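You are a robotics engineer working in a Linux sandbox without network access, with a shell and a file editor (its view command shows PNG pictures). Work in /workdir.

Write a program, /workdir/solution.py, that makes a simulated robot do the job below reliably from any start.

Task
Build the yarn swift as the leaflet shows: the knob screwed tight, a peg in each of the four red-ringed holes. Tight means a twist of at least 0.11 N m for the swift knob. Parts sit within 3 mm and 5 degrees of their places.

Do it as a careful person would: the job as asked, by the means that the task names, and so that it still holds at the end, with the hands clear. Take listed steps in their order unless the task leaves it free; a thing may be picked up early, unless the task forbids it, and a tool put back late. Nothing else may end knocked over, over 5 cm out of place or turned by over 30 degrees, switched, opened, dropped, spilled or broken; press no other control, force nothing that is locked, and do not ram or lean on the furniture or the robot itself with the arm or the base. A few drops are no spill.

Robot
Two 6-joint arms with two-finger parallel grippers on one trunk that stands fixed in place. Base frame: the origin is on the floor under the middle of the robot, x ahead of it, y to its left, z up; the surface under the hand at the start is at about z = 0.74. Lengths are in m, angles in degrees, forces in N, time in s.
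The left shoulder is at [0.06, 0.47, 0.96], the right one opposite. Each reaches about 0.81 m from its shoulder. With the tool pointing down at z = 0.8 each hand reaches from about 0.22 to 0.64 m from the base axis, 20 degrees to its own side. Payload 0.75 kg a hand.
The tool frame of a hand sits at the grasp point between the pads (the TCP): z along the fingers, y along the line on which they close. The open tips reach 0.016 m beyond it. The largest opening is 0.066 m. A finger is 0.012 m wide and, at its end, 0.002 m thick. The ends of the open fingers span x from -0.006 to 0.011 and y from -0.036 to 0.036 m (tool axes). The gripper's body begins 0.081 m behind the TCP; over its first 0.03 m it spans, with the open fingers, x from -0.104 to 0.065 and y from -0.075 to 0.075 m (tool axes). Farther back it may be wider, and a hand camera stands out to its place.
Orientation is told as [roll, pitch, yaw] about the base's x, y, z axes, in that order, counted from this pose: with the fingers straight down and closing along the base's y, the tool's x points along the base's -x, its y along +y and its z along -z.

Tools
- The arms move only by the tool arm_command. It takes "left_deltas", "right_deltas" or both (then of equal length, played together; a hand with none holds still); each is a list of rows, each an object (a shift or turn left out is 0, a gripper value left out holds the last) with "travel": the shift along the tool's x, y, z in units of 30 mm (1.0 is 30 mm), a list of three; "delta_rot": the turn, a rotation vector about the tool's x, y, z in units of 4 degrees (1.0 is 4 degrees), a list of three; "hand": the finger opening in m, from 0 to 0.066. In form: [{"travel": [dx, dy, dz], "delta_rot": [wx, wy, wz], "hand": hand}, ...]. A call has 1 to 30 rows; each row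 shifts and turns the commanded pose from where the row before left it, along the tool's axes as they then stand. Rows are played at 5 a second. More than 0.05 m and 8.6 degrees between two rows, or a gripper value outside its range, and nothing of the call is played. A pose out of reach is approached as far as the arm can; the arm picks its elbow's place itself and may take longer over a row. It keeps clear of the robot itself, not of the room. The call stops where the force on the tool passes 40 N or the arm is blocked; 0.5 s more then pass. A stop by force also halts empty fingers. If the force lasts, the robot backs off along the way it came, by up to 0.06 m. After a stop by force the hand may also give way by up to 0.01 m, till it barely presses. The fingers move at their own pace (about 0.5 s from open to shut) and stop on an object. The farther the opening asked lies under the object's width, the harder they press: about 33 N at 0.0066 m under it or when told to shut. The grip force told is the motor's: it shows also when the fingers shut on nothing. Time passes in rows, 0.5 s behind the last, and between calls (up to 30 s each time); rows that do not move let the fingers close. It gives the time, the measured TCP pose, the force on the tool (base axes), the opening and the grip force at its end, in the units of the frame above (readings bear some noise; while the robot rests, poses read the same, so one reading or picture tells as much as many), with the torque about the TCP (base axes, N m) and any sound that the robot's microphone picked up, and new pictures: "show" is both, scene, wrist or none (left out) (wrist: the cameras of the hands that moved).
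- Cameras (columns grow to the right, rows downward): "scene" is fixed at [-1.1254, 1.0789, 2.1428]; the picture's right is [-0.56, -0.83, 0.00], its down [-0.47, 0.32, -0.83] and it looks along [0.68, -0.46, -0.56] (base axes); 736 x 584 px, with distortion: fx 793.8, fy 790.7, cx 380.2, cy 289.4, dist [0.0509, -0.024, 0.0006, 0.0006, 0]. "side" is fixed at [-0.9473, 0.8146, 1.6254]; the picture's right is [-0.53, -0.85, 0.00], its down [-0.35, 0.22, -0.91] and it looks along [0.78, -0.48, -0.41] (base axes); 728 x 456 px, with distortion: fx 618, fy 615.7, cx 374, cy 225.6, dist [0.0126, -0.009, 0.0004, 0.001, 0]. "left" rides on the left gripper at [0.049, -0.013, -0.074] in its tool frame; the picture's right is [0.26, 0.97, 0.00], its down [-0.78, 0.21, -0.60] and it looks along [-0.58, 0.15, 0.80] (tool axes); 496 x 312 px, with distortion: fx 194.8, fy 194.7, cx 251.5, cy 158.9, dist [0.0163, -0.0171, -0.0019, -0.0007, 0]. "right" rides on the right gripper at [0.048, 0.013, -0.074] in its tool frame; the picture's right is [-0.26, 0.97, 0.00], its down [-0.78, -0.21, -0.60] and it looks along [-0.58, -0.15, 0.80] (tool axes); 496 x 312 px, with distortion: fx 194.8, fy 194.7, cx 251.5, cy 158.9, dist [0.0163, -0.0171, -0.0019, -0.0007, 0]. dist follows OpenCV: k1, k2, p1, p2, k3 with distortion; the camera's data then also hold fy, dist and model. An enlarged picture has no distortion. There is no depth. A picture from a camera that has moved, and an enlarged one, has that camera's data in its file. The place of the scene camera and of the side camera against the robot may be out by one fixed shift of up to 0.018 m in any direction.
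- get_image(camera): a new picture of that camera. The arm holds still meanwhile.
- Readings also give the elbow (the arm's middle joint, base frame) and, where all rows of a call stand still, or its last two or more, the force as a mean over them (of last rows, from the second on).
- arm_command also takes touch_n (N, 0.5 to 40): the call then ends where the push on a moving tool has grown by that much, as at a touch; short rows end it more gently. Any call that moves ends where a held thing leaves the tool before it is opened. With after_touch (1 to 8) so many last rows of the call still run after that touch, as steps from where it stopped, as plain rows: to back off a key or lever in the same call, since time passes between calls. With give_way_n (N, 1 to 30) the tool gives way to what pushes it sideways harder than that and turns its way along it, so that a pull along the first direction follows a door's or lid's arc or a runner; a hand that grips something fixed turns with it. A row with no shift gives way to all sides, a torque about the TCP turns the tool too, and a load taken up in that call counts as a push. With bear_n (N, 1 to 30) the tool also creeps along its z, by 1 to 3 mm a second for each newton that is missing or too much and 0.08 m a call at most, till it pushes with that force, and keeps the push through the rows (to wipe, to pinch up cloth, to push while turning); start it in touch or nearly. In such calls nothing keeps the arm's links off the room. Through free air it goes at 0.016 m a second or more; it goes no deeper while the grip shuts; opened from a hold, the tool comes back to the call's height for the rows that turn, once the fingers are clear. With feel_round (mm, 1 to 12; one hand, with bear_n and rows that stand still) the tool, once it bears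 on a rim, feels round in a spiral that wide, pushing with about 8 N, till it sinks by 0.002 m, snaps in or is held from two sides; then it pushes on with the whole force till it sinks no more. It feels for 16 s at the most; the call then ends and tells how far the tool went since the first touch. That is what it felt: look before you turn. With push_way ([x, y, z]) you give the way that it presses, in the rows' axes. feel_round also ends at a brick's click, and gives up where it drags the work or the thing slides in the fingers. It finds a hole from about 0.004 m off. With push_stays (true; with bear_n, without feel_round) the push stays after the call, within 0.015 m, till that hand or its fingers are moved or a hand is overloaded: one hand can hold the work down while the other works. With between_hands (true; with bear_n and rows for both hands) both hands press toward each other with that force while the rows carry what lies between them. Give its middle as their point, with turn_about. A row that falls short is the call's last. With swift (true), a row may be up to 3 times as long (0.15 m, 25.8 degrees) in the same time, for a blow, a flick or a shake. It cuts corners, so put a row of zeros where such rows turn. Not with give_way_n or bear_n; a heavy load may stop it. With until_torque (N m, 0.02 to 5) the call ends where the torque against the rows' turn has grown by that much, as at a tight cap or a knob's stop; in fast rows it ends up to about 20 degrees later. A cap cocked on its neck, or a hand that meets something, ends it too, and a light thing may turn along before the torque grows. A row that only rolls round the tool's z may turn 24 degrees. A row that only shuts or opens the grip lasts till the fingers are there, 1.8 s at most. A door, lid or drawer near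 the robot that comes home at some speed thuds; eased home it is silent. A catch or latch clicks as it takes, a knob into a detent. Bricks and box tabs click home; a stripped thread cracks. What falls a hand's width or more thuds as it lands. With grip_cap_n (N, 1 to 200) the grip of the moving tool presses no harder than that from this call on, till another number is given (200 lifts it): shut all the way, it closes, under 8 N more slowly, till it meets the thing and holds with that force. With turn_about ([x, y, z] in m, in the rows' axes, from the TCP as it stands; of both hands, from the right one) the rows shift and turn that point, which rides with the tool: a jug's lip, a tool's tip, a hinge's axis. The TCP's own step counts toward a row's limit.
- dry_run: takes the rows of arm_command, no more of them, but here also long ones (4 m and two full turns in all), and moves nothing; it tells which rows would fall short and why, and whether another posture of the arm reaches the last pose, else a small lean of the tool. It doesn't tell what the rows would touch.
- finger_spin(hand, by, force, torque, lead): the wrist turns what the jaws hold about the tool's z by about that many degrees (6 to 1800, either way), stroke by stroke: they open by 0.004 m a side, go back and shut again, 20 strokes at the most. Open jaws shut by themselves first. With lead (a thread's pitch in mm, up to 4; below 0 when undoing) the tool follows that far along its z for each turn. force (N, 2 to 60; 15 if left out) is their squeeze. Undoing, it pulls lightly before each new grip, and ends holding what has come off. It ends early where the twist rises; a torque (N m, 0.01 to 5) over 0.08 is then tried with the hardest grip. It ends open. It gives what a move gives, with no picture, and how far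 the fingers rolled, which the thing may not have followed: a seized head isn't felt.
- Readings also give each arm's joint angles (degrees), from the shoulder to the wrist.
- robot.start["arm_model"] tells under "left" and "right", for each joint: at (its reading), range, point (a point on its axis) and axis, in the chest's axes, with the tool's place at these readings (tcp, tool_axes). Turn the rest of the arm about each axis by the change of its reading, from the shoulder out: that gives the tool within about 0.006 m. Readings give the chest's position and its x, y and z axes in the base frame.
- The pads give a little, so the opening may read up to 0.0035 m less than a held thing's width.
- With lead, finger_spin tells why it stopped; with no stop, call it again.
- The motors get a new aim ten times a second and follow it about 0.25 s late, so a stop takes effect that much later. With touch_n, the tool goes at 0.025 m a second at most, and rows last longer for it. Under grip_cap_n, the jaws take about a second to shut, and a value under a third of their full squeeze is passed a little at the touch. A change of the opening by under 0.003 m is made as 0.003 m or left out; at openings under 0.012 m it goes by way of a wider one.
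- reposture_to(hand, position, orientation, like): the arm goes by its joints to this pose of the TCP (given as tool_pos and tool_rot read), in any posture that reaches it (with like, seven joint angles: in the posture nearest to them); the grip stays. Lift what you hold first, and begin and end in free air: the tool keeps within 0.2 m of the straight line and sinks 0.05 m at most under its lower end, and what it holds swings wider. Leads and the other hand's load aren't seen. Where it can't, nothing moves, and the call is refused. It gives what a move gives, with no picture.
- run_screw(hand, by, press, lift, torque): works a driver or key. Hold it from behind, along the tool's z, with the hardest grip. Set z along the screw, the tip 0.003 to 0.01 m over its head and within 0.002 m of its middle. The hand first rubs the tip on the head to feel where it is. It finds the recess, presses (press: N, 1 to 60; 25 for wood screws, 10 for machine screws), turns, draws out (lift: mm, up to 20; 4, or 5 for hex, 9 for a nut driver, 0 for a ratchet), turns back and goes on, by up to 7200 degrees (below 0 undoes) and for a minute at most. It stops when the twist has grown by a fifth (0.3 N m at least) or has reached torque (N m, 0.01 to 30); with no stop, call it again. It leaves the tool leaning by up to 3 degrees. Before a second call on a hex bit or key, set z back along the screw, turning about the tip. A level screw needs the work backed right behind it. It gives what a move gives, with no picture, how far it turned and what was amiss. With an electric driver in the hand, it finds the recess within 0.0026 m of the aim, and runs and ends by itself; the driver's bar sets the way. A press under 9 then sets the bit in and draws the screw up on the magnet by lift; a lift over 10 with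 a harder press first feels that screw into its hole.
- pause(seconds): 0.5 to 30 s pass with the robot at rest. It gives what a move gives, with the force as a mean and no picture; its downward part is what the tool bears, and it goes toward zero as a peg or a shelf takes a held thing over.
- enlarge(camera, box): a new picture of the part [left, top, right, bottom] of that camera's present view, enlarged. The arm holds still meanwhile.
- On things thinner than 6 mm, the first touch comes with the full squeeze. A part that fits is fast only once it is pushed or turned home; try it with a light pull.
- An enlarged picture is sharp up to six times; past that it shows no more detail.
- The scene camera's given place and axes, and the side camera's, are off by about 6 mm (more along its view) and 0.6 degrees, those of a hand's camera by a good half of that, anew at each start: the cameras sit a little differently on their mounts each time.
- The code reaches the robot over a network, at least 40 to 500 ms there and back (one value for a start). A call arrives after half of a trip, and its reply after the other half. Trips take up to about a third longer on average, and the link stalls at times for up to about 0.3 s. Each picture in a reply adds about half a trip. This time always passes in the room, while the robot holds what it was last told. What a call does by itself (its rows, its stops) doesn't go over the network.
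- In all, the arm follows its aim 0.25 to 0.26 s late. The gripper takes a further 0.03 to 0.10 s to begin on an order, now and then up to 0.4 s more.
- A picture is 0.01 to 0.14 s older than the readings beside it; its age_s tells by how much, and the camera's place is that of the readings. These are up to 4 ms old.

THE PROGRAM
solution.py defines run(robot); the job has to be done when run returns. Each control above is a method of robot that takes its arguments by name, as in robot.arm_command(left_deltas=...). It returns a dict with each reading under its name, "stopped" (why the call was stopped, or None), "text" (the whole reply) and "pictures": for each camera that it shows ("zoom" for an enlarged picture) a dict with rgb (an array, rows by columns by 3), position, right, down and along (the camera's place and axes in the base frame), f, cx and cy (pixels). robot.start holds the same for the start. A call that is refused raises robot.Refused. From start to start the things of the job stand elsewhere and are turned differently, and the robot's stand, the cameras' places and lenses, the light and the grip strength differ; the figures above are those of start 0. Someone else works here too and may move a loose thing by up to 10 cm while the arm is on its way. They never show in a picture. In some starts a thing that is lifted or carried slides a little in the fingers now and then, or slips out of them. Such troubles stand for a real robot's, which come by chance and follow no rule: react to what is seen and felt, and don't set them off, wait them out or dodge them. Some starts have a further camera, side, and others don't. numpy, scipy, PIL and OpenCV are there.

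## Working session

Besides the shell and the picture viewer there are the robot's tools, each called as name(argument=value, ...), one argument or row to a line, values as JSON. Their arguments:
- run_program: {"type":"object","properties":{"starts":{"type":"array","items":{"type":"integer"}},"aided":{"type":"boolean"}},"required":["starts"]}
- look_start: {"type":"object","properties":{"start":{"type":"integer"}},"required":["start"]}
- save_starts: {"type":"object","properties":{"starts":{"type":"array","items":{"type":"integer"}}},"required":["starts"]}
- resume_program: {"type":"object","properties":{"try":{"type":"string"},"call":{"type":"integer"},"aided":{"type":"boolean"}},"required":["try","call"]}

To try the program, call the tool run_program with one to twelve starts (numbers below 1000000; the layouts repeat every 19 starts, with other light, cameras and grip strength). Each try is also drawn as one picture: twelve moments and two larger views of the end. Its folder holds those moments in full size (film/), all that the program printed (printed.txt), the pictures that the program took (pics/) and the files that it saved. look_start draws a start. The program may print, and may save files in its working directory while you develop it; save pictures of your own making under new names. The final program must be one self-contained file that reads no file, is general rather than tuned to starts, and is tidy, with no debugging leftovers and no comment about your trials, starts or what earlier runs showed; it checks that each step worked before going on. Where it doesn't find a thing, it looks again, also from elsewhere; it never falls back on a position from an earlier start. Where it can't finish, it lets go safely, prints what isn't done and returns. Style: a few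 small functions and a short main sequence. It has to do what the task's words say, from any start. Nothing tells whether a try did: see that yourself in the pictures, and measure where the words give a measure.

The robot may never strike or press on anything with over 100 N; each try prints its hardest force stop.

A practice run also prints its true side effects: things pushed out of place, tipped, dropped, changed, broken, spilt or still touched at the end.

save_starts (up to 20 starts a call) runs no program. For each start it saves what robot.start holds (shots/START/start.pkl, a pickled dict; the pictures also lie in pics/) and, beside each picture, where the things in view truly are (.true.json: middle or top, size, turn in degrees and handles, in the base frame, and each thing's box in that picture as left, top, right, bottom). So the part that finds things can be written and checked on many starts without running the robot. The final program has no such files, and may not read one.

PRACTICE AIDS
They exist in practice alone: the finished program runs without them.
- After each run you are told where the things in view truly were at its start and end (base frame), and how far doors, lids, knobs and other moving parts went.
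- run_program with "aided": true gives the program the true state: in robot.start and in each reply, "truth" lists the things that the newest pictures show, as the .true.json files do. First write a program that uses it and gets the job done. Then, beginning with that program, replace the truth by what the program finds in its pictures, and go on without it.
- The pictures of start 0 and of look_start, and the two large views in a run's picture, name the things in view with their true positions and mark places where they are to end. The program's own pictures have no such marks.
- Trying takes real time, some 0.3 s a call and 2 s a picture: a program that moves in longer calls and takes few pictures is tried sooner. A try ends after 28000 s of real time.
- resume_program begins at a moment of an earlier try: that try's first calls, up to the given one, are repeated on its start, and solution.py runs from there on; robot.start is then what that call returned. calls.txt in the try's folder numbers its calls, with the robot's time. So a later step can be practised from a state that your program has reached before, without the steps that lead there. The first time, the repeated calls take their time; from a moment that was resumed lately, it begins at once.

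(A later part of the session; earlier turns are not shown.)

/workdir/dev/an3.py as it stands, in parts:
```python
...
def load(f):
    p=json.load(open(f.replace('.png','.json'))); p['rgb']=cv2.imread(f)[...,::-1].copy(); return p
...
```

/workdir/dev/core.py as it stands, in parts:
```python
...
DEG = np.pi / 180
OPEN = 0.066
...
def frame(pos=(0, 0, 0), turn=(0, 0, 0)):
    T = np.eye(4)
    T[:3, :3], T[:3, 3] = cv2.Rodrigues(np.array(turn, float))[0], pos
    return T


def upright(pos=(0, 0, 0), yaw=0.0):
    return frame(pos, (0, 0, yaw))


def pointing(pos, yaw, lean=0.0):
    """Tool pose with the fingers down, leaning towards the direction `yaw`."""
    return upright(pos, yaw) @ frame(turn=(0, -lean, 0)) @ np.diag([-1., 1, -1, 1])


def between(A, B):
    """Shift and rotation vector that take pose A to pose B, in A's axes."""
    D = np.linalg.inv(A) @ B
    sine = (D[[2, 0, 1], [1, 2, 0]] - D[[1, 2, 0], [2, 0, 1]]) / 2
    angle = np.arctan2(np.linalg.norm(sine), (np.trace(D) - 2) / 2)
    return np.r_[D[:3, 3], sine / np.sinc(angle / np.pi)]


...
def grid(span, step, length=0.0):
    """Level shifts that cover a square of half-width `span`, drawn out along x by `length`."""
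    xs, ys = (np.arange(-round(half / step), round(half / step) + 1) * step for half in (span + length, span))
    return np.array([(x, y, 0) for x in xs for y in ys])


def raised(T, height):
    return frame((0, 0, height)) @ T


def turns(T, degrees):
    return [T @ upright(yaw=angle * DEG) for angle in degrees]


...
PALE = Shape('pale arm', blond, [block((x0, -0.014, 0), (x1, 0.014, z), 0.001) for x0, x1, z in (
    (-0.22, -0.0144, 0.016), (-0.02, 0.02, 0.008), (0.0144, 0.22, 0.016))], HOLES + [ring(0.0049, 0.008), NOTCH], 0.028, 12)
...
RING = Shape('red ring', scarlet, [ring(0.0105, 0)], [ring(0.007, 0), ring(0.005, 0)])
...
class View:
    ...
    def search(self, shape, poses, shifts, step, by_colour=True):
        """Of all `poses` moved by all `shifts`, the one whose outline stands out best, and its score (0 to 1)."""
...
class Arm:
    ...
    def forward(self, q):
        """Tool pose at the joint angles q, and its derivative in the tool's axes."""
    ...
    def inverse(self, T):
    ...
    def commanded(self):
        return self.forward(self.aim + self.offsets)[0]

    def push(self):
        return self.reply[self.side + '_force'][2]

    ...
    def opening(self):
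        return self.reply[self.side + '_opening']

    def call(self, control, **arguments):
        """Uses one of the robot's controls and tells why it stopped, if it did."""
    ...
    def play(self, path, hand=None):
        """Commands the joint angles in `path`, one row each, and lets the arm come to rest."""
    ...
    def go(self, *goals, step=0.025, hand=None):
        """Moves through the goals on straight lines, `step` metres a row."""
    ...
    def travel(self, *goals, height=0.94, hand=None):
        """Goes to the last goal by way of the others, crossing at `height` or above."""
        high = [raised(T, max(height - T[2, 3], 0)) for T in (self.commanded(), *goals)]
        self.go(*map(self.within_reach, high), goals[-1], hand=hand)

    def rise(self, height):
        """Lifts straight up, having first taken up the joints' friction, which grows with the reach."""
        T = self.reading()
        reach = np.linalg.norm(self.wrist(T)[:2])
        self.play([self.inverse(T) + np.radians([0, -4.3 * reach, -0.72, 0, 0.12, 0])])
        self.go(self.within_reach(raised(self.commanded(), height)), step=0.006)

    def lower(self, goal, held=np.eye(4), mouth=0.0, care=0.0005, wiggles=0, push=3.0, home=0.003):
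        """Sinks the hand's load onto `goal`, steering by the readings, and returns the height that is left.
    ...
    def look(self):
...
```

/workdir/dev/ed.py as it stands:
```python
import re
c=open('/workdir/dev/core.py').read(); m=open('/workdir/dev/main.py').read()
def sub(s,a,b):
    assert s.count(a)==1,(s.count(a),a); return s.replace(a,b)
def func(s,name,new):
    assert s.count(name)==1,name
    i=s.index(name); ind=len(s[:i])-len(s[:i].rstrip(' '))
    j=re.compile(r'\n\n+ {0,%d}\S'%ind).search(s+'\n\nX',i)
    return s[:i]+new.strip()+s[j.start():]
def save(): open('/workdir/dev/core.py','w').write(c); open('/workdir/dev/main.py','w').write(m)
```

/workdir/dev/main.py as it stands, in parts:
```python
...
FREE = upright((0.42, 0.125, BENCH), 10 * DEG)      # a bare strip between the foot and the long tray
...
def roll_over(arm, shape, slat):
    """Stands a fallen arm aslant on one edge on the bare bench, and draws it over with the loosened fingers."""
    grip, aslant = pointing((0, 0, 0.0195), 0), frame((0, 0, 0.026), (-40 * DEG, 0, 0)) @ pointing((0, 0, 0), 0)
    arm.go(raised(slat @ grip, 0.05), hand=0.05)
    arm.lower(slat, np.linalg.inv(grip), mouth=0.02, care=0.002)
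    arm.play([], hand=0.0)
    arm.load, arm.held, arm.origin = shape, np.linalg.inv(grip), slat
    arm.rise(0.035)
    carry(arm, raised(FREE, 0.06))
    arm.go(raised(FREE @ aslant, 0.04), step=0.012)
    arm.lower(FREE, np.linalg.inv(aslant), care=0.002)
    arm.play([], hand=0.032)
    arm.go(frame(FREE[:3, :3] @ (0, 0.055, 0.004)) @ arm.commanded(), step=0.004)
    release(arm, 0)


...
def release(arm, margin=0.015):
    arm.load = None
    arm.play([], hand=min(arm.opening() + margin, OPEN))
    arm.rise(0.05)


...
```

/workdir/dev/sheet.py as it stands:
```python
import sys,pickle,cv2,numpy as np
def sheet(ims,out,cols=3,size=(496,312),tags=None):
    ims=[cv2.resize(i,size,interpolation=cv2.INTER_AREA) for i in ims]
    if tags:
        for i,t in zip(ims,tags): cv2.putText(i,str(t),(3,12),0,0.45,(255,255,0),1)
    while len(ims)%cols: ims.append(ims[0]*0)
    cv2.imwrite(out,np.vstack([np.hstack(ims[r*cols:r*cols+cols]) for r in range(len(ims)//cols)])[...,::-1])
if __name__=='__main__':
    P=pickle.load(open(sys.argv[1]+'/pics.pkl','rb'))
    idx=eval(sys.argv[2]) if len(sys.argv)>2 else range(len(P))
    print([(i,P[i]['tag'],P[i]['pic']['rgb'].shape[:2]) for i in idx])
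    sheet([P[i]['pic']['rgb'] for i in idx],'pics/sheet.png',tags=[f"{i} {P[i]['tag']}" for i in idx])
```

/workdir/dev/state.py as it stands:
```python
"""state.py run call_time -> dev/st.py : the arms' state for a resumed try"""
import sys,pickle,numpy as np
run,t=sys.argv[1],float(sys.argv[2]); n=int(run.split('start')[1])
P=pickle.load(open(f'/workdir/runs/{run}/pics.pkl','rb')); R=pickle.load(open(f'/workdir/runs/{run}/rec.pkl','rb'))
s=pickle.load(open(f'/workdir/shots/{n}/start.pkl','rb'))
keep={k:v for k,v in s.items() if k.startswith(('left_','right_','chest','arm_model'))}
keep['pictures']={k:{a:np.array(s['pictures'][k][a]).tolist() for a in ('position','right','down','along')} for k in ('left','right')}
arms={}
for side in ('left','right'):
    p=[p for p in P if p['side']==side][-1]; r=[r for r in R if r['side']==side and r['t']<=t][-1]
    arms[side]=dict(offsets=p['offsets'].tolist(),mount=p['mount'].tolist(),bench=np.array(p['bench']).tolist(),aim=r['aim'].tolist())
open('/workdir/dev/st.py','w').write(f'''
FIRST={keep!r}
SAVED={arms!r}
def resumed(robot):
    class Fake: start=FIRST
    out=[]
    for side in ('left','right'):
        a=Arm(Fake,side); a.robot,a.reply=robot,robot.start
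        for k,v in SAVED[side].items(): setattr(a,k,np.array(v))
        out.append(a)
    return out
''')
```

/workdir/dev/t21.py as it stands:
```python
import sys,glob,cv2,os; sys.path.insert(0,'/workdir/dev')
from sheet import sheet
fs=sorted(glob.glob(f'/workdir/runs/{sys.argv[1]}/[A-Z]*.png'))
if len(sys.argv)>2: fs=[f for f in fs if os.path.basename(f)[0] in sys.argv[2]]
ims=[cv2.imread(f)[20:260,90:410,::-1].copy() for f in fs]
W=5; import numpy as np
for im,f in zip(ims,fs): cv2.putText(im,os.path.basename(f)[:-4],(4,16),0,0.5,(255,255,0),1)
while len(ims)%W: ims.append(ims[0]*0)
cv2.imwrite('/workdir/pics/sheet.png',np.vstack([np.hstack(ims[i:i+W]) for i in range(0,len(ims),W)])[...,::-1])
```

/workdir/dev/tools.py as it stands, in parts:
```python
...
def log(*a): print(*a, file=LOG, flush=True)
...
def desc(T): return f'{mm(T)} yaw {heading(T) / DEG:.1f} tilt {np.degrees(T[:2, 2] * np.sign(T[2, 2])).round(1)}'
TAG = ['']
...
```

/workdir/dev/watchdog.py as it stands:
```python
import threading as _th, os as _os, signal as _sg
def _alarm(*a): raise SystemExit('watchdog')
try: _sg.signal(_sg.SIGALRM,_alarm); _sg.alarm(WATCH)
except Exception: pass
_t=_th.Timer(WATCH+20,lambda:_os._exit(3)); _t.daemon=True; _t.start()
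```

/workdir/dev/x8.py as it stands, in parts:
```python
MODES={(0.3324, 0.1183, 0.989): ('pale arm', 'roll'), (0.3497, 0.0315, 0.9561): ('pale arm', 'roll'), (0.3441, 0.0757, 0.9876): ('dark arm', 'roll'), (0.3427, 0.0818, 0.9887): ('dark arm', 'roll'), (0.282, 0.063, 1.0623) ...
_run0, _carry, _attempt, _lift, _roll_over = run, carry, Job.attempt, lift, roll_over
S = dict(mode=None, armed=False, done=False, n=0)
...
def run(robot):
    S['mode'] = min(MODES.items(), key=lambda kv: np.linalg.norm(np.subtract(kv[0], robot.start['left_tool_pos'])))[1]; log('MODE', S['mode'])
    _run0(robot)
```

```bash
cd /workdir; python3 dev/t21.py 030_start5 BC; grep -v "^   l 1 " runs/030_start5/log.txt | tail -14 | cut -c1-160
```

```text
RESULT By face 0.13 width 0.0273 [420. 155. 740.] yaw 11.0 tilt [0. 0.] 0.54
   l 6 544.6 at [399.  147.8 802.4] yaw 10.7 tilt [-0.8  0.7] lag [ -4.7   4.1 -10.9] [-0.  -1.  -0.6 -0.1  0.1  0.3] F [-0.2, 0.0, -4.5] open 0.0273  
   l 54 557.2 at [395.5 121.7 788.3] yaw 11.2 tilt [-7.8 45.4] lag [ 0.1  1.  -6.7] [ 0.1 -1.   0.4  0.1  0.  -0.4] F [4.3, -1.9, -5.9] open 0.0273  
LEFT C 0.0020150386340013204 6.6
   l 0 571.3 at [397.4 118.1 763.8] yaw 9.8 tilt [-8.4 46.2] lag [ 2.1 -3.8  6.9] [-0.1  0.6  0.3  0.  -0.4 -0.7] F [-3.8, 3.2, 7.6] open 0.0306  
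   l 9 574.4 at [389.1 139.1 763.5] yaw 8.8 tilt [-7.8 46.2] lag [-1.5 -9.9  4.6] [-1.1  0.1  0.8 -0.2 -0.3 -0.6] F [3.8, -5.6, 0.0] open 0.0303  
   l 9 577.5 at [383.9 166.1 763.4] yaw 8.9 tilt [-7.6 46.2] lag [ -1.9 -10.    2.5] [-1.2 -0.2  0.8 -0.1 -0.3 -0.6] F [2.4, -5.0, 0.0] open 0.0306  
   l 0 578.8 at [383.9 166.4 763.4] yaw 8.9 tilt [-7.6 46.2] lag [-1.9 -9.7  2.5] [-1.2 -0.1  0.8 -0.1 -0.3 -0.6] F [2.8, -4.4, 0.5] open 0.0306  
   l 12 583.5 at [392.5 160.1 821.9] yaw 6.9 tilt [-8.3 47. ] lag [-0.  -1.9 -5. ] [-0.1 -1.2  0.5 -0.5 -0.5  0.4] F [4.1, -1.7, -4.6] open 0.0312  
   l 39 593.1 at [420.3 125.4 860.5] yaw 10.0 tilt [0.2 0. ] lag [0.3 0.4 1. ] [ 0.1 -0.   0.2 -0.2 -0.4  0.2] F [-1.6, 2.1, 1.0] open 0.066  
   l 3 595.0 at [396.8  94.5 799.4] yaw 12.6 tilt [-0.4  0.1] lag [ 1.2 -2.9  4.9] [-0.2  0.2  0.7  0.2 -0.6  0.1] F [0.8, -0.3, 2.4] open 0.066  
   l 0 618.2 at [396.9  96.2 759.1] yaw 12.9 tilt [0.2 0.1] lag [-0.2 -1.4  2.4] [-0.2  0.2  0.1  0.2 -0.2  0.1] F [-1.1, 0.8, 6.0] open 0.0273  
RESULT C face 0.12 width 0.0273 [420. 103. 740.] yaw 13.0 tilt [0. 0.] 0.54
   l 6 621.7 at [401.3  92.4 799.9] yaw 12.5 tilt [-0.6  0.7] lag [ -3.2   4.6 -16.6] [ 0.  -1.7 -0.3  0.2  0.2  0.3] F [0.4, -0.8, -6.1] open 0.0273  
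```

View /workdir/pics/sheet.png

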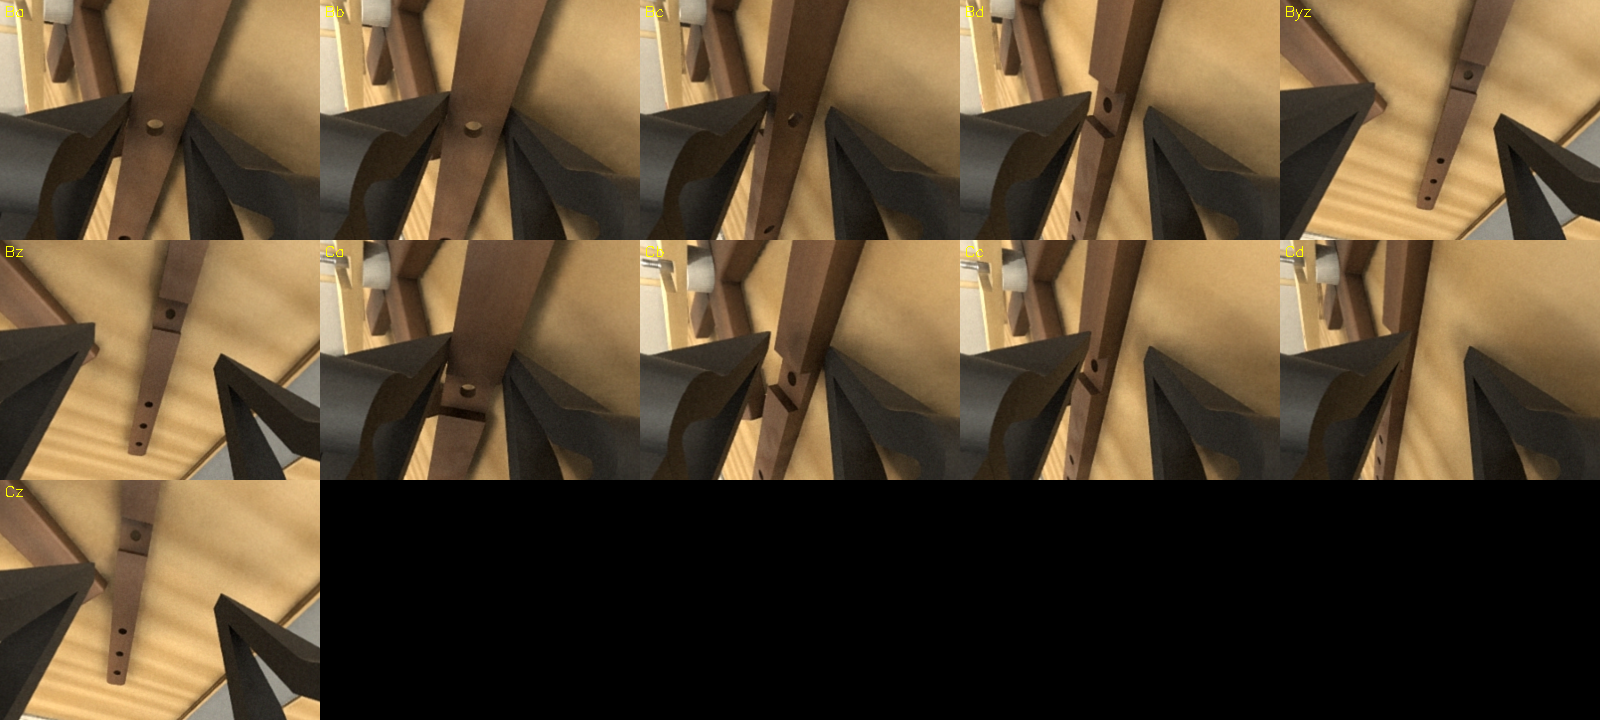

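```bash
cd /workdir; grep -E " 317\.[0-9] s" runs/027_start1/calls.txt; python3 dev/state.py 027_start1 317.5; cat > dev/x9.py <<'E'

def snap(arm, name):
    v = arm.look(); cv2.imwrite(name + '.png', v.rgb[..., ::-1].astype(np.uint8)); return v
def regrip(arm, name):
    arm.travel(raised(FREE @ pointing((0, 0, 0.0195), 0), 0.1), height=0.86, hand=OPEN)
    v = snap(arm, name + 'z')
    sc, T = v.search(PALE, turns(FREE, np.arange(-6, 6.1, 1)), np.array([(0, y, 0) for y in np.arange(-0.06, 0.07, 0.002)]), 0.003)
    face = v.search(RING, [T @ upright((0.15, 0, 0.016))], grid(0.008, 0.001, 0.04) @ T[:3, :3].T, 0.0012)
    grip = pointing((-0.028, 0, 0.018), 0)
    arm.go(raised(T @ grip, 0.03)); arm.lower(T, np.linalg.inv(grip), mouth=0.02, care=0.003); arm.play([], hand=0.0)
    log('RESULT', name, 'face', round(face[0], 2), 'width', arm.opening(), desc(T), round(sc, 2))
    arm.rise(0.035)
def variant(arm, name, angle, at, x=-0.028, step=0.004):
    aslant = frame((x, 0, 0.02), (-angle * DEG, 0, 0)) @ pointing((0, 0, 0), 0)
    arm.go(raised(FREE @ aslant, 0.035), step=0.02)
    left = arm.lower(FREE, np.linalg.inv(aslant), care=0.004)
    log('LEFT', name, left, arm.push()); snap(arm, name + 'a')
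    start = arm.commanded(); n = int(0.065 / step)
    path = [arm.inverse(frame(FREE[:3, :3] @ np.array((0, 0.065, 0.004)) * k / n) @ start) - arm.offsets for k in range(1, n + 1)]
    poses = [arm.forward(q)[0] for q in [arm.aim, *path]]
    steps = [between(a, b) for a, b in zip(poses, poses[1:])] + [np.zeros(6)] * 2
    rows = [{'travel': (s[:3] / 0.03).tolist(), 'delta_rot': (s[3:] / (4 * DEG)).tolist()} for s in steps]
    rows[at]['hand'] = 0.031
    arm.call('arm_command', left_deltas=rows); arm.aim = path[-1]; snap(arm, name + 'd')
    release(arm, 0)
    regrip(arm, name)
def run(robot):
    L, R = resumed(robot); TAG[0] = 'roll'
    variant(L, 'B', 54, 4, 0)
    for name, angle, at, step in (('C', 54, 4, .004), ('D', 54, 4, .004), ('E', 54, 0, .004), ('F', 54, 0, .004), ('G', 50, 3, .008), ('H', 50, 3, .008)): variant(L, name, angle, at, step=step)
E
python3 dev/logs.py 3000 st x9
```

```text
184 317.4 s arm_command
```

resume_program(
  try="027_start1",
  call=184,
)

```text
start 1: the program ran to its end; ended at 744 s after 257 calls; force stops 0; side effects: swift low is still touched; picture: runs/031_start1/film.png
truly, at the start (base frame, m): swift foot middle [0.507, 0.117, 0.775], turned -79.0 degrees; bearing collar middle [0.531, -0.304, 0.756], turned -66.0 degrees; pale swift arm middle [0.551, 0.409, 0.754], turned 6.0 degrees; dark swift arm middle [0.545, 0.475, 0.754], turned 6.0 degrees; yarn peg middle [0.392, -0.366, 0.803], turned -86.0 degrees; yarn peg middle [0.452, -0.361, 0.803], turned -86.0 degrees; yarn peg middle [0.511, -0.357, 0.803], turned -86.0 degrees; yarn peg middle [0.571, -0.353, 0.803], turned -86.0 degrees; swift knob middle [0.529, -0.174, 0.751], turned 52.0 degrees; peg tray middle [0.479, -0.324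, 0.752], turned -86.0 degrees
truly, at the end (base frame, m): swift foot middle [0.42, -0.034, 0.775], turned -34.0 degrees; bearing collar middle [0.42, -0.034, 0.772], turned 51.0 degrees; pale swift arm middle [0.435, 0.149, 0.783], turned 11.0 degrees; dark swift arm middle [0.545, 0.475, 0.754], turned 6.0 degrees; yarn peg middle [0.392, -0.366, 0.803], turned -86.0 degrees; yarn peg middle [0.452, -0.361, 0.803], turned -86.0 degrees; yarn peg middle [0.511, -0.357, 0.803], turned -86.0 degrees; yarn peg middle [0.571, -0.353, 0.803], turned -86.0 degrees; swift knob middle [0.529, -0.174, 0.751], turned 52.0 degrees; long tray middle [0.548, 0.442, 0.745], turned -84.0 degrees; peg tray middle [0.479, -0.324, 0.752], turned -86.0 degrees
```

```bash
cd /workdir; grep -E "LEFT|RESULT|slipped" runs/031_start1/log.txt | cut -c1-160
```

```text
LEFT B 0.003077033366590154 6.0
RESULT B face 0.92 width 0.0274 [420. 109. 740.] yaw 10.0 tilt [0. 0.] 0.49
LEFT C 0.002882602502302878 8.0
RESULT C face 0.89 width 0.0274 [420. 107. 740.] yaw 14.0 tilt [0. 0.] 0.48
LEFT D 0.0030398365863043564 7.9
RESULT D face 0.9 width 0.0274 [420. 105. 740.] yaw 14.0 tilt [0. 0.] 0.48
LEFT E 0.0029850101932624717 7.1
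RESULT E face 0.0 width 0.0274 [420. 143. 740.] yaw 16.0 tilt [0. 0.] 0.58
LEFT F 0.0026379527347123455 7.5
RESULT F face 0.0 width 0.0152 [420. 119. 740.] yaw 16.0 tilt [0. 0.] 0.26
LEFT G -0.0016293758839295291 5.4
RESULT G face 0.86 width 0.0274 [420. 141. 740.] yaw 12.0 tilt [0. 0.] 0.47
LEFT H 0.0030509501659302662 5.7
RESULT H face 0.0 width 0.0152 [420. 149. 740.] yaw 11.0 tilt [0. 0.] 0.27
```

```bash
cd /workdir; python3 - <<'E'
s=open('/workdir/dev/x9.py').read()
i=s.index("    start = arm.commanded(); n"); j=s.index("    release(arm, 0)")
s=s[:i]+"    arm.play([], hand=at); snap(arm, name + 'b')\n    arm.go(frame(FREE[:3, :3] @ (0, 0.06, 0)) @ arm.commanded(), step=step); snap(arm, name + 'd')\n"+s[j:]
s=s[:s.index("    variant(L, 'B'")]+"""    variant(L, 'B', 50, 0.0305, 0)
    for name in 'CDEFGH': variant(L, name, 50, 0.0305)
"""
open('/workdir/dev/x9.py','w').write(s)
E
python3 dev/logs.py 3000 st x9
```

```text
(no output)
```

resume_program(
  try="027_start1",
  call=184,
)

```text
start 1: the program crashed; ended at 660 s after 213 calls; force stops 0; side effects: swift low is still touched; picture: runs/032_start1/film.png
truly, at the start (base frame, m): swift foot middle [0.507, 0.117, 0.775], turned -79.0 degrees; bearing collar middle [0.531, -0.304, 0.756], turned -66.0 degrees; pale swift arm middle [0.551, 0.409, 0.754], turned 6.0 degrees; dark swift arm middle [0.545, 0.475, 0.754], turned 6.0 degrees; yarn peg middle [0.392, -0.366, 0.803], turned -86.0 degrees; yarn peg middle [0.452, -0.361, 0.803], turned -86.0 degrees; yarn peg middle [0.511, -0.357, 0.803], turned -86.0 degrees; yarn peg middle [0.571, -0.353, 0.803], turned -86.0 degrees; swift knob middle [0.529, -0.174, 0.751], turned 52.0 degrees; peg tray middle [0.479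, -0.324, 0.752], turned -86.0 degrees
truly, at the end (base frame, m): swift foot middle [0.421, -0.037, 0.775], turned -33.0 degrees; bearing collar middle [0.421, -0.037, 0.772], turned 52.0 degrees; pale swift arm middle [0.434, 0.123, 0.756], turned 12.0 degrees; dark swift arm middle [0.545, 0.475, 0.754], turned 6.0 degrees; yarn peg middle [0.392, -0.366, 0.803], turned -86.0 degrees; yarn peg middle [0.452, -0.361, 0.803], turned -86.0 degrees; yarn peg middle [0.511, -0.357, 0.803], turned -86.0 degrees; yarn peg middle [0.571, -0.353, 0.803], turned -86.0 degrees; swift knob middle [0.529, -0.174, 0.751], turned 52.0 degrees; long tray middle [0.548, 0.442, 0.745], turned -84.0 degrees; peg tray middle [0.479, -0.324, 0.752], turned -86.0 degrees
Traceback (most recent call last):
  File "solution.py", line 1182, in run
    try: _run(robot); log('END', round(time.time() - T0))
         ~~~~^^^^^^^
  File "solution.py", line 1179, in run
    for name in 'CDEFGH': variant(L, name, 50, 0.0305)
                          ~~~~~~~^^^^^^^^^^^^^^^^^^^^^
  File "solution.py", line 1173, in variant
    arm.go(frame(FREE[:3, :3] @ (0, 0.06, 0)) @ arm.commanded(), step=step); snap(arm, name + 'd')
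    ~~~~~~^^^^^^^^^^^^^^^^^^^^^^^^^^^^^^^^^^^^^^^^^^^^^^^^^^^^^^^^^^^^^^^^^
  File "solution.py", line 449, in go
    self.play(path[1:], hand)
    ~~~~~~~~~^^^^^^^^^^^^^^^^
  File "solution.py", line 553, in play
    _play(self, path, *a, **k); r = self.reply; s = self.side; cmd = self.forward(self.aim + self.offsets)[0]; T = self.pose(); dq = np.degrees(self.aim - self.inverse(self.reading()))
    ~~~~~^^^^^^^^^^^^^^^^^^^^^
  File "solution.py", line 426, in play
    raise Trouble(f'the {self.side} arm {self.reply["stopped"]}')
<run_path>.Trouble: the left arm stopped in row 7 (left hand): the held thing left the tool; the commanded pose is now the measured one
```

```bash
cd /workdir; grep -E "LEFT|RESULT|slipped" runs/032_start1/log.txt | cut -c1-160
```

```text
LEFT B 0.002992242229448827 9.1
RESULT B face 0.91 width 0.0274 [420. 101. 740.] yaw 10.0 tilt [0. 0.] 0.5
LEFT C 0.0031462649499739426 9.4
RESULT C face 0.91 width 0.0274 [420. 103. 740.] yaw 12.0 tilt [0. 0.] 0.48
LEFT D 0.0028509011295597686 8.4
RESULT D face 0.88 width 0.0274 [420. 101. 740.] yaw 14.0 tilt [0. 0.] 0.5
LEFT E 0.002756031808809345 8.7
RESULT E face 0.0 width 0.0152 [420. 161. 740.] yaw 4.0 tilt [0. 0.] 0.29
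LEFT F -0.0005830510908558795 1.5
RESULT F face 0.0 width 0.0274 [420. 129. 740.] yaw 12.0 tilt [0. 0.] 0.55
LEFT G 0.0028033888878409297 6.6
```

```bash
cd /workdir
python3 - <<'E'
exec(open('/workdir/dev/ed.py').read())
m=m.replace("grip, aslant = pointing((0, 0, 0.0195), 0), frame((0, 0, 0.026), (-40 * DEG, 0, 0)) @ pointing((0, 0, 0), 0)",
 "grip, aslant = pointing((-0.028, 0, 0.019), 0), frame((-0.028, 0, 0.021), (-54 * DEG, 0, 0)) @ pointing((0, 0, 0), 0)")
m=m.replace("arm.play([], hand=0.032)\n    arm.go(frame(FREE[:3, :3] @ (0, 0.055, 0.004))","arm.play([], hand=0.031)\n    arm.go(frame(FREE[:3, :3] @ (0, 0.06, 0.002))")
m=m.replace("arm.go(raised(FREE @ aslant, 0.04), step=0.012)","arm.go(raised(FREE @ aslant, 0.04), step=0.018)")
save()
s=open('/workdir/dev/x8.py').read()
i=s.index("    S['mode'] = min(MODES")
s=s[:i]+"    S['mode'] = (('pale arm', 'dark arm')[int(round(robot.start['left_tool_pos'][0] * 1e4)) % 2], 'roll'); log('MODE', S['mode'])\n    _run0(robot)\n"
open('/workdir/dev/x10.py','w').write(s)
E
grep -n -A14 "^def roll_over" dev/main.py; python3 dev/logs.py 14000 x10; python3 - <<'E'
import pickle
for n in range(19): print(n, int(round(pickle.load(open(f'/workdir/shots/{n}/start.pkl','rb'))['left_tool_pos'][0]*1e4))%2, end='; ')
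E
```

```text
224:def roll_over(arm, shape, slat):
225-    """Stands a fallen arm aslant on one edge on the bare bench, and draws it over with the loosened fingers."""
226-    grip, aslant = pointing((-0.028, 0, 0.019), 0), frame((-0.028, 0, 0.021), (-54 * DEG, 0, 0)) @ pointing((0, 0, 0), 0)
227-    arm.go(raised(slat @ grip, 0.05), hand=0.05)
228-    arm.lower(slat, np.linalg.inv(grip), mouth=0.02, care=0.002)
229-    arm.play([], hand=0.0)
230-    arm.load, arm.held, arm.origin = shape, np.linalg.inv(grip), slat
231-    arm.rise(0.035)
232-    carry(arm, raised(FREE, 0.06))
233-    arm.go(raised(FREE @ aslant, 0.04), step=0.018)
234-    arm.lower(FREE, np.linalg.inv(aslant), care=0.002)
235-    arm.play([], hand=0.031)
236-    arm.go(frame(FREE[:3, :3] @ (0, 0.06, 0.002)) @ arm.commanded(), step=0.004)
237-    release(arm, 0)
238-
0 0; 1 0; 2 1; 3 1; 4 1; 5 1; 6 0; 7 1; 8 1; 9 1; 10 1; 11 1; 12 1; 13 0; 14 1; 15 1; 16 0; 17 0; 18 0; 
```

run_program(
  starts=[0,1,6,13,3,4,7,10],
)

```text
start 0: the program ran to its end; ended at 693 s after 314 calls; force stops 0; side effects: none; picture: runs/033_start0/film.png
truly, at the start (base frame, m): swift foot middle [0.417, 0.089, 0.775], turned -92.0 degrees; bearing collar middle [0.508, -0.151, 0.75], turned -64.0 degrees; pale swift arm middle [0.531, 0.39, 0.754], turned 10.0 degrees; dark swift arm middle [0.52, 0.455, 0.754], turned 10.0 degrees; yarn peg middle [0.381, -0.359, 0.803], turned -86.0 degrees; yarn peg middle [0.441, -0.355, 0.803], turned -86.0 degrees; yarn peg middle [0.501, -0.351, 0.803], turned -86.0 degrees; yarn peg middle [0.561, -0.347, 0.803], turned -86.0 degrees; swift knob middle [0.408, -0.162, 0.751], turned 153.0 degrees; peg tray middle [0.469, -0.318, 0.752], turned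 -86.0 degrees
truly, at the end (base frame, m): swift foot middle [0.42, -0.033, 0.775], turned -124.0 degrees; bearing collar middle [0.42, -0.033, 0.772], turned -57.0 degrees; pale swift arm middle [0.422, 0.129, 0.754], turned 6.0 degrees; dark swift arm middle [0.52, 0.455, 0.754], turned 10.0 degrees; yarn peg middle [0.381, -0.359, 0.803], turned -86.0 degrees; yarn peg middle [0.441, -0.355, 0.803], turned -86.0 degrees; yarn peg middle [0.501, -0.351, 0.803], turned -86.0 degrees; yarn peg middle [0.561, -0.347, 0.803], turned -86.0 degrees; swift knob middle [0.408, -0.162, 0.751], turned 153.0 degrees; pink napkin middle [0.405, 0.781, 0.76], its own corners [[0.402, 0.769, 0.74], [0.391, 0.727, 0.741], [0.465, 0.724, 0.741], [0.428, 0.856, 0.741]], 20% lying open; long tray middle [0.525, 0.423, 0.745], turned -80.0 degrees; peg tray middle [0.469, -0.318, 0.752], turned -86.0 degrees; yellow napkin middle [0.595, 0.738, 0.754], its own corners [[0.655, 0.829, 0.752], [0.606, 0.774, 0.741], [0.524, 0.628, 0.742], [0.568, 0.803, 0.741]], 29% lying open
Trouble: rolled on purpose.
Trouble: the pale arm is not in sight.
Trouble: the pale arm is not in sight.
Trouble: the pale arm is not in sight.
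Trouble: the pale arm is not in sight.
Trouble: the pale arm is not in sight.
Not done: pale arm, dark arm, joint, knob, peg 1, peg 2, peg 3, peg 4

start 1: the program ran to its end; ended at 660 s after 386 calls; force stops 0; side effects: none; picture: runs/033_start1/film.png
truly, at the start (base frame, m): swift foot middle [0.507, 0.117, 0.775], turned -79.0 degrees; bearing collar middle [0.531, -0.304, 0.756], turned -66.0 degrees; pale swift arm middle [0.551, 0.409, 0.754], turned 6.0 degrees; dark swift arm middle [0.545, 0.475, 0.754], turned 6.0 degrees; yarn peg middle [0.392, -0.366, 0.803], turned -86.0 degrees; yarn peg middle [0.452, -0.361, 0.803], turned -86.0 degrees; yarn peg middle [0.511, -0.357, 0.803], turned -86.0 degrees; yarn peg middle [0.571, -0.353, 0.803], turned -86.0 degrees; swift knob middle [0.529, -0.174, 0.751], turned 52.0 degrees; peg tray middle [0.479, -0.324, 0.752], turned -86.0 degrees
truly, at the end (base frame, m): swift foot middle [0.422, -0.033, 0.775], turned -35.0 degrees; bearing collar middle [0.422, -0.032, 0.772], turned 50.0 degrees; pale swift arm middle [0.422, -0.032, 0.79], turned -13.0 degrees; dark swift arm middle [0.422, -0.032, 0.79], turned -103.0 degrees; yarn peg middle [0.392, -0.366, 0.803], turned -86.0 degrees; yarn peg middle [0.452, -0.361, 0.803], turned -86.0 degrees; yarn peg middle [0.511, -0.357, 0.803], turned -86.0 degrees; yarn peg middle [0.571, -0.353, 0.803], turned -86.0 degrees; swift knob middle [0.529, -0.174, 0.751], turned 52.0 degrees; long tray middle [0.548, 0.442, 0.745], turned -84.0 degrees; peg tray middle [0.479, -0.324, 0.752], turned -86.0 degrees; yellow napkin middle [0.595, 0.738, 0.754], its own corners [[0.655, 0.829, 0.752], [0.606, 0.774, 0.741], [0.524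, 0.628, 0.742], [0.568, 0.803, 0.741]], 29% lying open
Trouble: rolled on purpose.
Not done: joint, knob, peg 1, peg 2, peg 3, peg 4

start 6: the program ran to its end; ended at 952 s after 504 calls; force stops 0; side effects: none; picture: runs/033_start6/film.png
truly, at the start (base frame, m): swift foot middle [0.515, 0.048, 0.775], turned -54.0 degrees; bearing collar middle [0.515, -0.204, 0.75], turned 86.0 degrees; pale swift arm middle [0.582, 0.36, 0.754], turned -6.0 degrees; dark swift arm middle [0.588, 0.426, 0.754], turned -6.0 degrees; yarn peg middle [0.441, -0.391, 0.803], turned -84.0 degrees; yarn peg middle [0.5, -0.385, 0.803], turned -84.0 degrees; yarn peg middle [0.56, -0.378, 0.803], turned -84.0 degrees; yarn peg middle [0.62, -0.371, 0.803], turned -84.0 degrees; swift knob middle [0.484, -0.289, 0.757], turned 35.0 degrees; peg tray middle [0.526, -0.346, 0.752], turned -84.0 degrees
truly, at the end (base frame, m): swift foot middle [0.417, -0.033, 0.775], turned -35.0 degrees; bearing collar middle [0.417, -0.033, 0.772], turned 114.0 degrees; pale swift arm middle [0.418, 0.12, 0.748], turned 15.0 degrees; dark swift arm middle [0.588, 0.426, 0.754], turned -6.0 degrees; yarn peg middle [0.441, -0.391, 0.803], turned -84.0 degrees; yarn peg middle [0.5, -0.385, 0.803], turned -84.0 degrees; yarn peg middle [0.56, -0.378, 0.803], turned -84.0 degrees; yarn peg middle [0.62, -0.371, 0.803], turned -84.0 degrees; swift knob middle [0.484, -0.289, 0.757], turned 35.0 degrees; pink napkin middle [0.455, 0.731, 0.76], its own corners [[0.452, 0.719, 0.74], [0.441, 0.678, 0.741], [0.515, 0.674, 0.741], [0.478, 0.806, 0.741]], 20% lying open; peg tray middle [0.526, -0.346, 0.752], turned -84.0 degrees; long tray middle [0.585, 0.393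, 0.745], turned -96.0 degrees
Trouble: rolled on purpose.
Trouble: the pale arm lay the wrong way up.
Trouble: the pale arm lay the wrong way up.
Trouble: the pale arm lay the wrong way up.
Trouble: the pale arm is not in sight.
Trouble: the pale arm lay the wrong way up.
Not done: pale arm, dark arm, joint, knob, peg 1, peg 2, peg 3, peg 4

start 13: the program ran to its end; ended at 721 s after 404 calls; force stops 0; side effects: none; picture: runs/033_start13/film.png
truly, at the start (base frame, m): swift foot middle [0.387, 0.078, 0.775], turned 104.0 degrees; bearing collar middle [0.29, -0.231, 0.75], turned 61.0 degrees; pale swift arm middle [0.445, 0.336, 0.754], turned 4.0 degrees; dark swift arm middle [0.441, 0.402, 0.754], turned 4.0 degrees; yarn peg middle [0.287, -0.44, 0.803], turned -84.0 degrees; yarn peg middle [0.347, -0.433, 0.803], turned -84.0 degrees; yarn peg middle [0.406, -0.427, 0.803], turned -84.0 degrees; yarn peg middle [0.466, -0.421, 0.803], turned -84.0 degrees; swift knob middle [0.39, -0.223, 0.751], turned 71.0 degrees; peg tray middle [0.373, -0.395, 0.752], turned -84.0 degrees; long tray middle [0.443, 0.369, 0.745], turned -86.0 degrees
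truly, at the end (base frame, m): swift foot middle [0.419, -0.03, 0.775], turned 144.0 degrees; bearing collar middle [0.418, -0.029, 0.772], turned 60.0 degrees; pale swift arm middle [0.419, -0.03, 0.79], turned -14.0 degrees; dark swift arm middle [0.419, -0.03, 0.79], turned -104.0 degrees; yarn peg middle [0.287, -0.44, 0.803], turned -84.0 degrees; yarn peg middle [0.347, -0.433, 0.803], turned -84.0 degrees; yarn peg middle [0.406, -0.427, 0.803], turned -84.0 degrees; yarn peg middle [0.466, -0.421, 0.803], turned -84.0 degrees; swift knob middle [0.39, -0.223, 0.751], turned 71.0 degrees; peg tray middle [0.373, -0.395, 0.752], turned -84.0 degrees; pink napkin middle [0.305, 0.731, 0.76], its own corners [[0.302, 0.719, 0.74], [0.291, 0.678, 0.741], [0.365, 0.674, 0.741], [0.328, 0.806, 0.741]], 20% lying open; long tray middle [0.443, 0.369, 0.745], turned -86.0 degrees; yellow napkin middle [0.494, 0.688, 0.754], its own corners [[0.555, 0.779, 0.752], [0.506, 0.724, 0.741], [0.424, 0.579, 0.742], [0.468, 0.753, 0.741]], 29% lying open
Trouble: rolled on purpose.
Not done: joint, knob, peg 1, peg 2, peg 3, peg 4

start 3: the program ran to its end; ended at 1090 s after 595 calls; force stops 0; side effects: none; picture: runs/033_start3/film.png
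truly, at the start (base frame, m): swift foot middle [0.477, 0.052, 0.775], turned 68.0 degrees; bearing collar middle [0.489, -0.165, 0.75], turned 176.0 degrees; pale swift arm middle [0.533, 0.367, 0.754], turned 1.0 degrees; dark swift arm middle [0.532, 0.433, 0.754], turned 1.0 degrees; yarn peg middle [0.366, -0.358, 0.803], turned -85.0 degrees; yarn peg middle [0.426, -0.353, 0.803], turned -85.0 degrees; yarn peg middle [0.486, -0.348, 0.803], turned -85.0 degrees; yarn peg middle [0.546, -0.343, 0.803], turned -85.0 degrees; swift knob middle [0.463, -0.288, 0.757], turned -100.0 degrees; peg tray middle [0.453, -0.316, 0.752], turned -85.0 degrees
truly, at the end (base frame, m): swift foot middle [0.425, -0.034, 0.775], turned 55.0 degrees; bearing collar middle [0.425, -0.033, 0.772], turned -168.0 degrees; pale swift arm middle [0.425, -0.034, 0.79], turned -12.0 degrees; dark swift arm middle [0.416, 0.121, 0.754], turned 14.0 degrees; yarn peg middle [0.366, -0.358, 0.803], turned -85.0 degrees; yarn peg middle [0.426, -0.353, 0.803], turned -85.0 degrees; yarn peg middle [0.486, -0.348, 0.803], turned -85.0 degrees; yarn peg middle [0.546, -0.343, 0.803], turned -85.0 degrees; swift knob middle [0.463, -0.288, 0.757], turned -100.0 degrees; pink napkin middle [0.405, 0.781, 0.76], its own corners [[0.402, 0.769, 0.74], [0.391, 0.728, 0.741], [0.465, 0.724, 0.741], [0.428, 0.856, 0.741]], 20% lying open; peg tray middle [0.453, -0.316, 0.752], turned -85.0 degrees; long tray middle [0.533, 0.4, 0.745], turned -89.0 degrees; yellow napkin middle [0.594, 0.738, 0.754], its own corners [[0.655, 0.829, 0.752], [0.606, 0.774, 0.741], [0.524, 0.629, 0.742], [0.568, 0.803, 0.741]], 29% lying open
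Trouble: rolled on purpose.
Trouble: the dark arm lay the wrong way up.
Trouble: the dark arm lay the wrong way up.
Trouble: the dark arm lay the wrong way up.
Trouble: the dark arm lay the wrong way up.
Trouble: the dark arm lay the wrong way up.
Not done: dark arm, joint, knob, peg 1, peg 2, peg 3, peg 4

start 4: the program ran to its end; ended at 1102 s after 659 calls; force stops 0; side effects: none; picture: runs/033_start4/film.png
truly, at the start (base frame, m): swift foot middle [0.53, 0.079, 0.775], turned 148.0 degrees; bearing collar middle [0.58, -0.159, 0.75], turned 157.0 degrees; pale swift arm middle [0.595, 0.382, 0.754], turned -1.0 degrees; dark swift arm middle [0.596, 0.448, 0.754], turned -1.0 degrees; yarn peg middle [0.425, -0.327, 0.803], turned -91.0 degrees; yarn peg middle [0.485, -0.329, 0.803], turned -91.0 degrees; yarn peg middle [0.545, -0.33, 0.803], turned -91.0 degrees; yarn peg middle [0.605, -0.331, 0.803], turned -91.0 degrees; swift knob middle [0.559, -0.239, 0.757], turned 164.0 degrees; peg tray middle [0.516, -0.294, 0.752], turned -91.0 degrees
truly, at the end (base frame, m): swift foot middle [0.418, -0.031, 0.775], turned 146.0 degrees; bearing collar middle [0.419, -0.03, 0.772], turned 156.0 degrees; pale swift arm middle [0.419, -0.031, 0.79], turned -11.0 degrees; dark swift arm middle [0.409, 0.153, 0.748], turned 0.0 degrees; yarn peg middle [0.425, -0.327, 0.803], turned -91.0 degrees; yarn peg middle [0.485, -0.329, 0.803], turned -91.0 degrees; yarn peg middle [0.545, -0.33, 0.803], turned -91.0 degrees; yarn peg middle [0.605, -0.331, 0.803], turned -91.0 degrees; swift knob middle [0.559, -0.239, 0.757], turned 164.0 degrees; pink napkin middle [0.455, 0.781, 0.76], its own corners [[0.452, 0.769, 0.74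], [0.441, 0.727, 0.741], [0.515, 0.724, 0.741], [0.478, 0.856, 0.741]], 20% lying open; long tray middle [0.596, 0.415, 0.745], turned -91.0 degrees; peg tray middle [0.516, -0.294, 0.752], turned -91.0 degrees
Trouble: the fingers have missed.
Trouble: rolled on purpose.
Trouble: the foot is not where it was.
Trouble: the foot is not where it was.
Trouble: the left arm stopped in row 8 (left hand): the held thing left the tool; the commanded pose is now the measured one.
Trouble: the foot is not where it was.
Trouble: the foot is not where it was.
Not done: dark arm, joint, knob, peg 1, peg 2, peg 3, peg 4

start 7: the program ran to its end; ended at 1152 s after 562 calls; force stops 0; side effects: none; picture: runs/033_start7/film.png
truly, at the start (base frame, m): swift foot middle [0.349, 0.111, 0.775], turned -53.0 degrees; bearing collar middle [0.394, -0.277, 0.756], turned -44.0 degrees; pale swift arm middle [0.429, 0.39, 0.754], turned 3.0 degrees; dark swift arm middle [0.425, 0.456, 0.754], turned 3.0 degrees; yarn peg middle [0.289, -0.381, 0.803], turned -84.0 degrees; yarn peg middle [0.349, -0.374, 0.803], turned -84.0 degrees; yarn peg middle [0.409, -0.368, 0.803], turned -84.0 degrees; yarn peg middle [0.468, -0.361, 0.803], turned -84.0 degrees; swift knob middle [0.321, -0.16, 0.751], turned 101.0 degrees; peg tray middle [0.375, -0.336, 0.752], turned -84.0 degrees; long tray middle [0.427, 0.423, 0.745], turned -87.0 degrees; leaflet middle [0.756, 0.102, 0.873], turned -86.0 degrees
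truly, at the end (base frame, m): swift foot middle [0.417, -0.029, 0.775], turned -33.0 degrees; bearing collar middle [0.418, -0.03, 0.772], turned -67.0 degrees; pale swift arm middle [0.418, -0.03, 0.79], turned -10.0 degrees; dark swift arm middle [0.416, 0.129, 0.754], turned 6.0 degrees; yarn peg middle [0.289, -0.381, 0.803], turned -84.0 degrees; yarn peg middle [0.349, -0.374, 0.803], turned -84.0 degrees; yarn peg middle [0.409, -0.368, 0.803], turned -84.0 degrees; yarn peg middle [0.468, -0.361, 0.803], turned -84.0 degrees; swift knob middle [0.321, -0.16, 0.751], turned 101.0 degrees; long tray middle [0.427, 0.423, 0.745], turned -87.0 degrees; peg tray middle [0.375, -0.336, 0.752], turned -84.0 degrees; yellow napkin middle [0.495, 0.738, 0.754], its own corners [[0.555, 0.829, 0.752], [0.506, 0.774, 0.741], [0.424, 0.628, 0.742], [0.468, 0.803, 0.741]], 29% lying open
Trouble: rolled on purpose.
Trouble: the dark arm lay the wrong way up.
Trouble: the dark arm lay the wrong way up.
Trouble: the dark arm lay the wrong way up.
Trouble: the left arm stopped in row 7 (left hand): the held thing left the tool; the commanded pose is now the measured one.
Trouble: the dark arm lay the wrong way up.
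Not done: dark arm, joint, knob, peg 1, peg 2, peg 3, peg 4

start 10: the program ran to its end; ended at 701 s after 409 calls; force stops 0; side effects: none; picture: runs/033_start10/film.png
truly, at the start (base frame, m): swift foot middle [0.383, 0.112, 0.775], turned 100.0 degrees; bearing collar middle [0.331, -0.275, 0.756], turned 14.0 degrees; pale swift arm middle [0.434, 0.374, 0.754], turned -8.0 degrees; dark swift arm middle [0.443, 0.439, 0.754], turned -8.0 degrees; yarn peg middle [0.274, -0.366, 0.803], turned -96.0 degrees; yarn peg middle [0.334, -0.371, 0.803], turned -96.0 degrees; yarn peg middle [0.394, -0.377, 0.803], turned -96.0 degrees; yarn peg middle [0.454, -0.383, 0.803], turned -96.0 degrees; swift knob middle [0.341, -0.184, 0.751], turned 42.0 degrees; peg tray middle [0.367, -0.34, 0.752], turned -96.0 degrees; long tray middle [0.438, 0.406, 0.745], turned -98.0 degrees
truly, at the end (base frame, m): swift foot middle [0.432, -0.03, 0.775], turned 55.0 degrees; bearing collar middle [0.432, -0.03, 0.772], turned -8.0 degrees; pale swift arm middle [0.432, -0.03, 0.79], turned -10.0 degrees; dark swift arm middle [0.433, -0.029, 0.79], turned -100.0 degrees; yarn peg middle [0.274, -0.365, 0.803], turned -96.0 degrees; yarn peg middle [0.334, -0.371, 0.803], turned -96.0 degrees; yarn peg middle [0.394, -0.377, 0.803], turned -96.0 degrees; yarn peg middle [0.454, -0.383, 0.803], turned -96.0 degrees; swift knob middle [0.341, -0.184, 0.751], turned 42.0 degrees; peg tray middle [0.367, -0.339, 0.752], turned -96.0 degrees; long tray middle [0.438, 0.406, 0.745], turned -98.0 degrees; pink napkin middle [0.305, 0.781, 0.76], its own corners [[0.302, 0.769, 0.74], [0.291, 0.728, 0.741], [0.365, 0.724, 0.741], [0.328, 0.856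, 0.741]], 20% lying open; yellow napkin middle [0.495, 0.738, 0.754], its own corners [[0.555, 0.829, 0.752], [0.506, 0.774, 0.741], [0.424, 0.628, 0.742], [0.468, 0.803, 0.741]], 29% lying open
Trouble: the left arm stopped in row 5 (left hand): the held thing left the tool; the commanded pose is now the measured one.
Trouble: the left arm stopped in row 23 (left hand): the held thing left the tool; the commanded pose is now the measured one.
Not done: joint, knob, peg 1, peg 2, peg 3, peg 4
```

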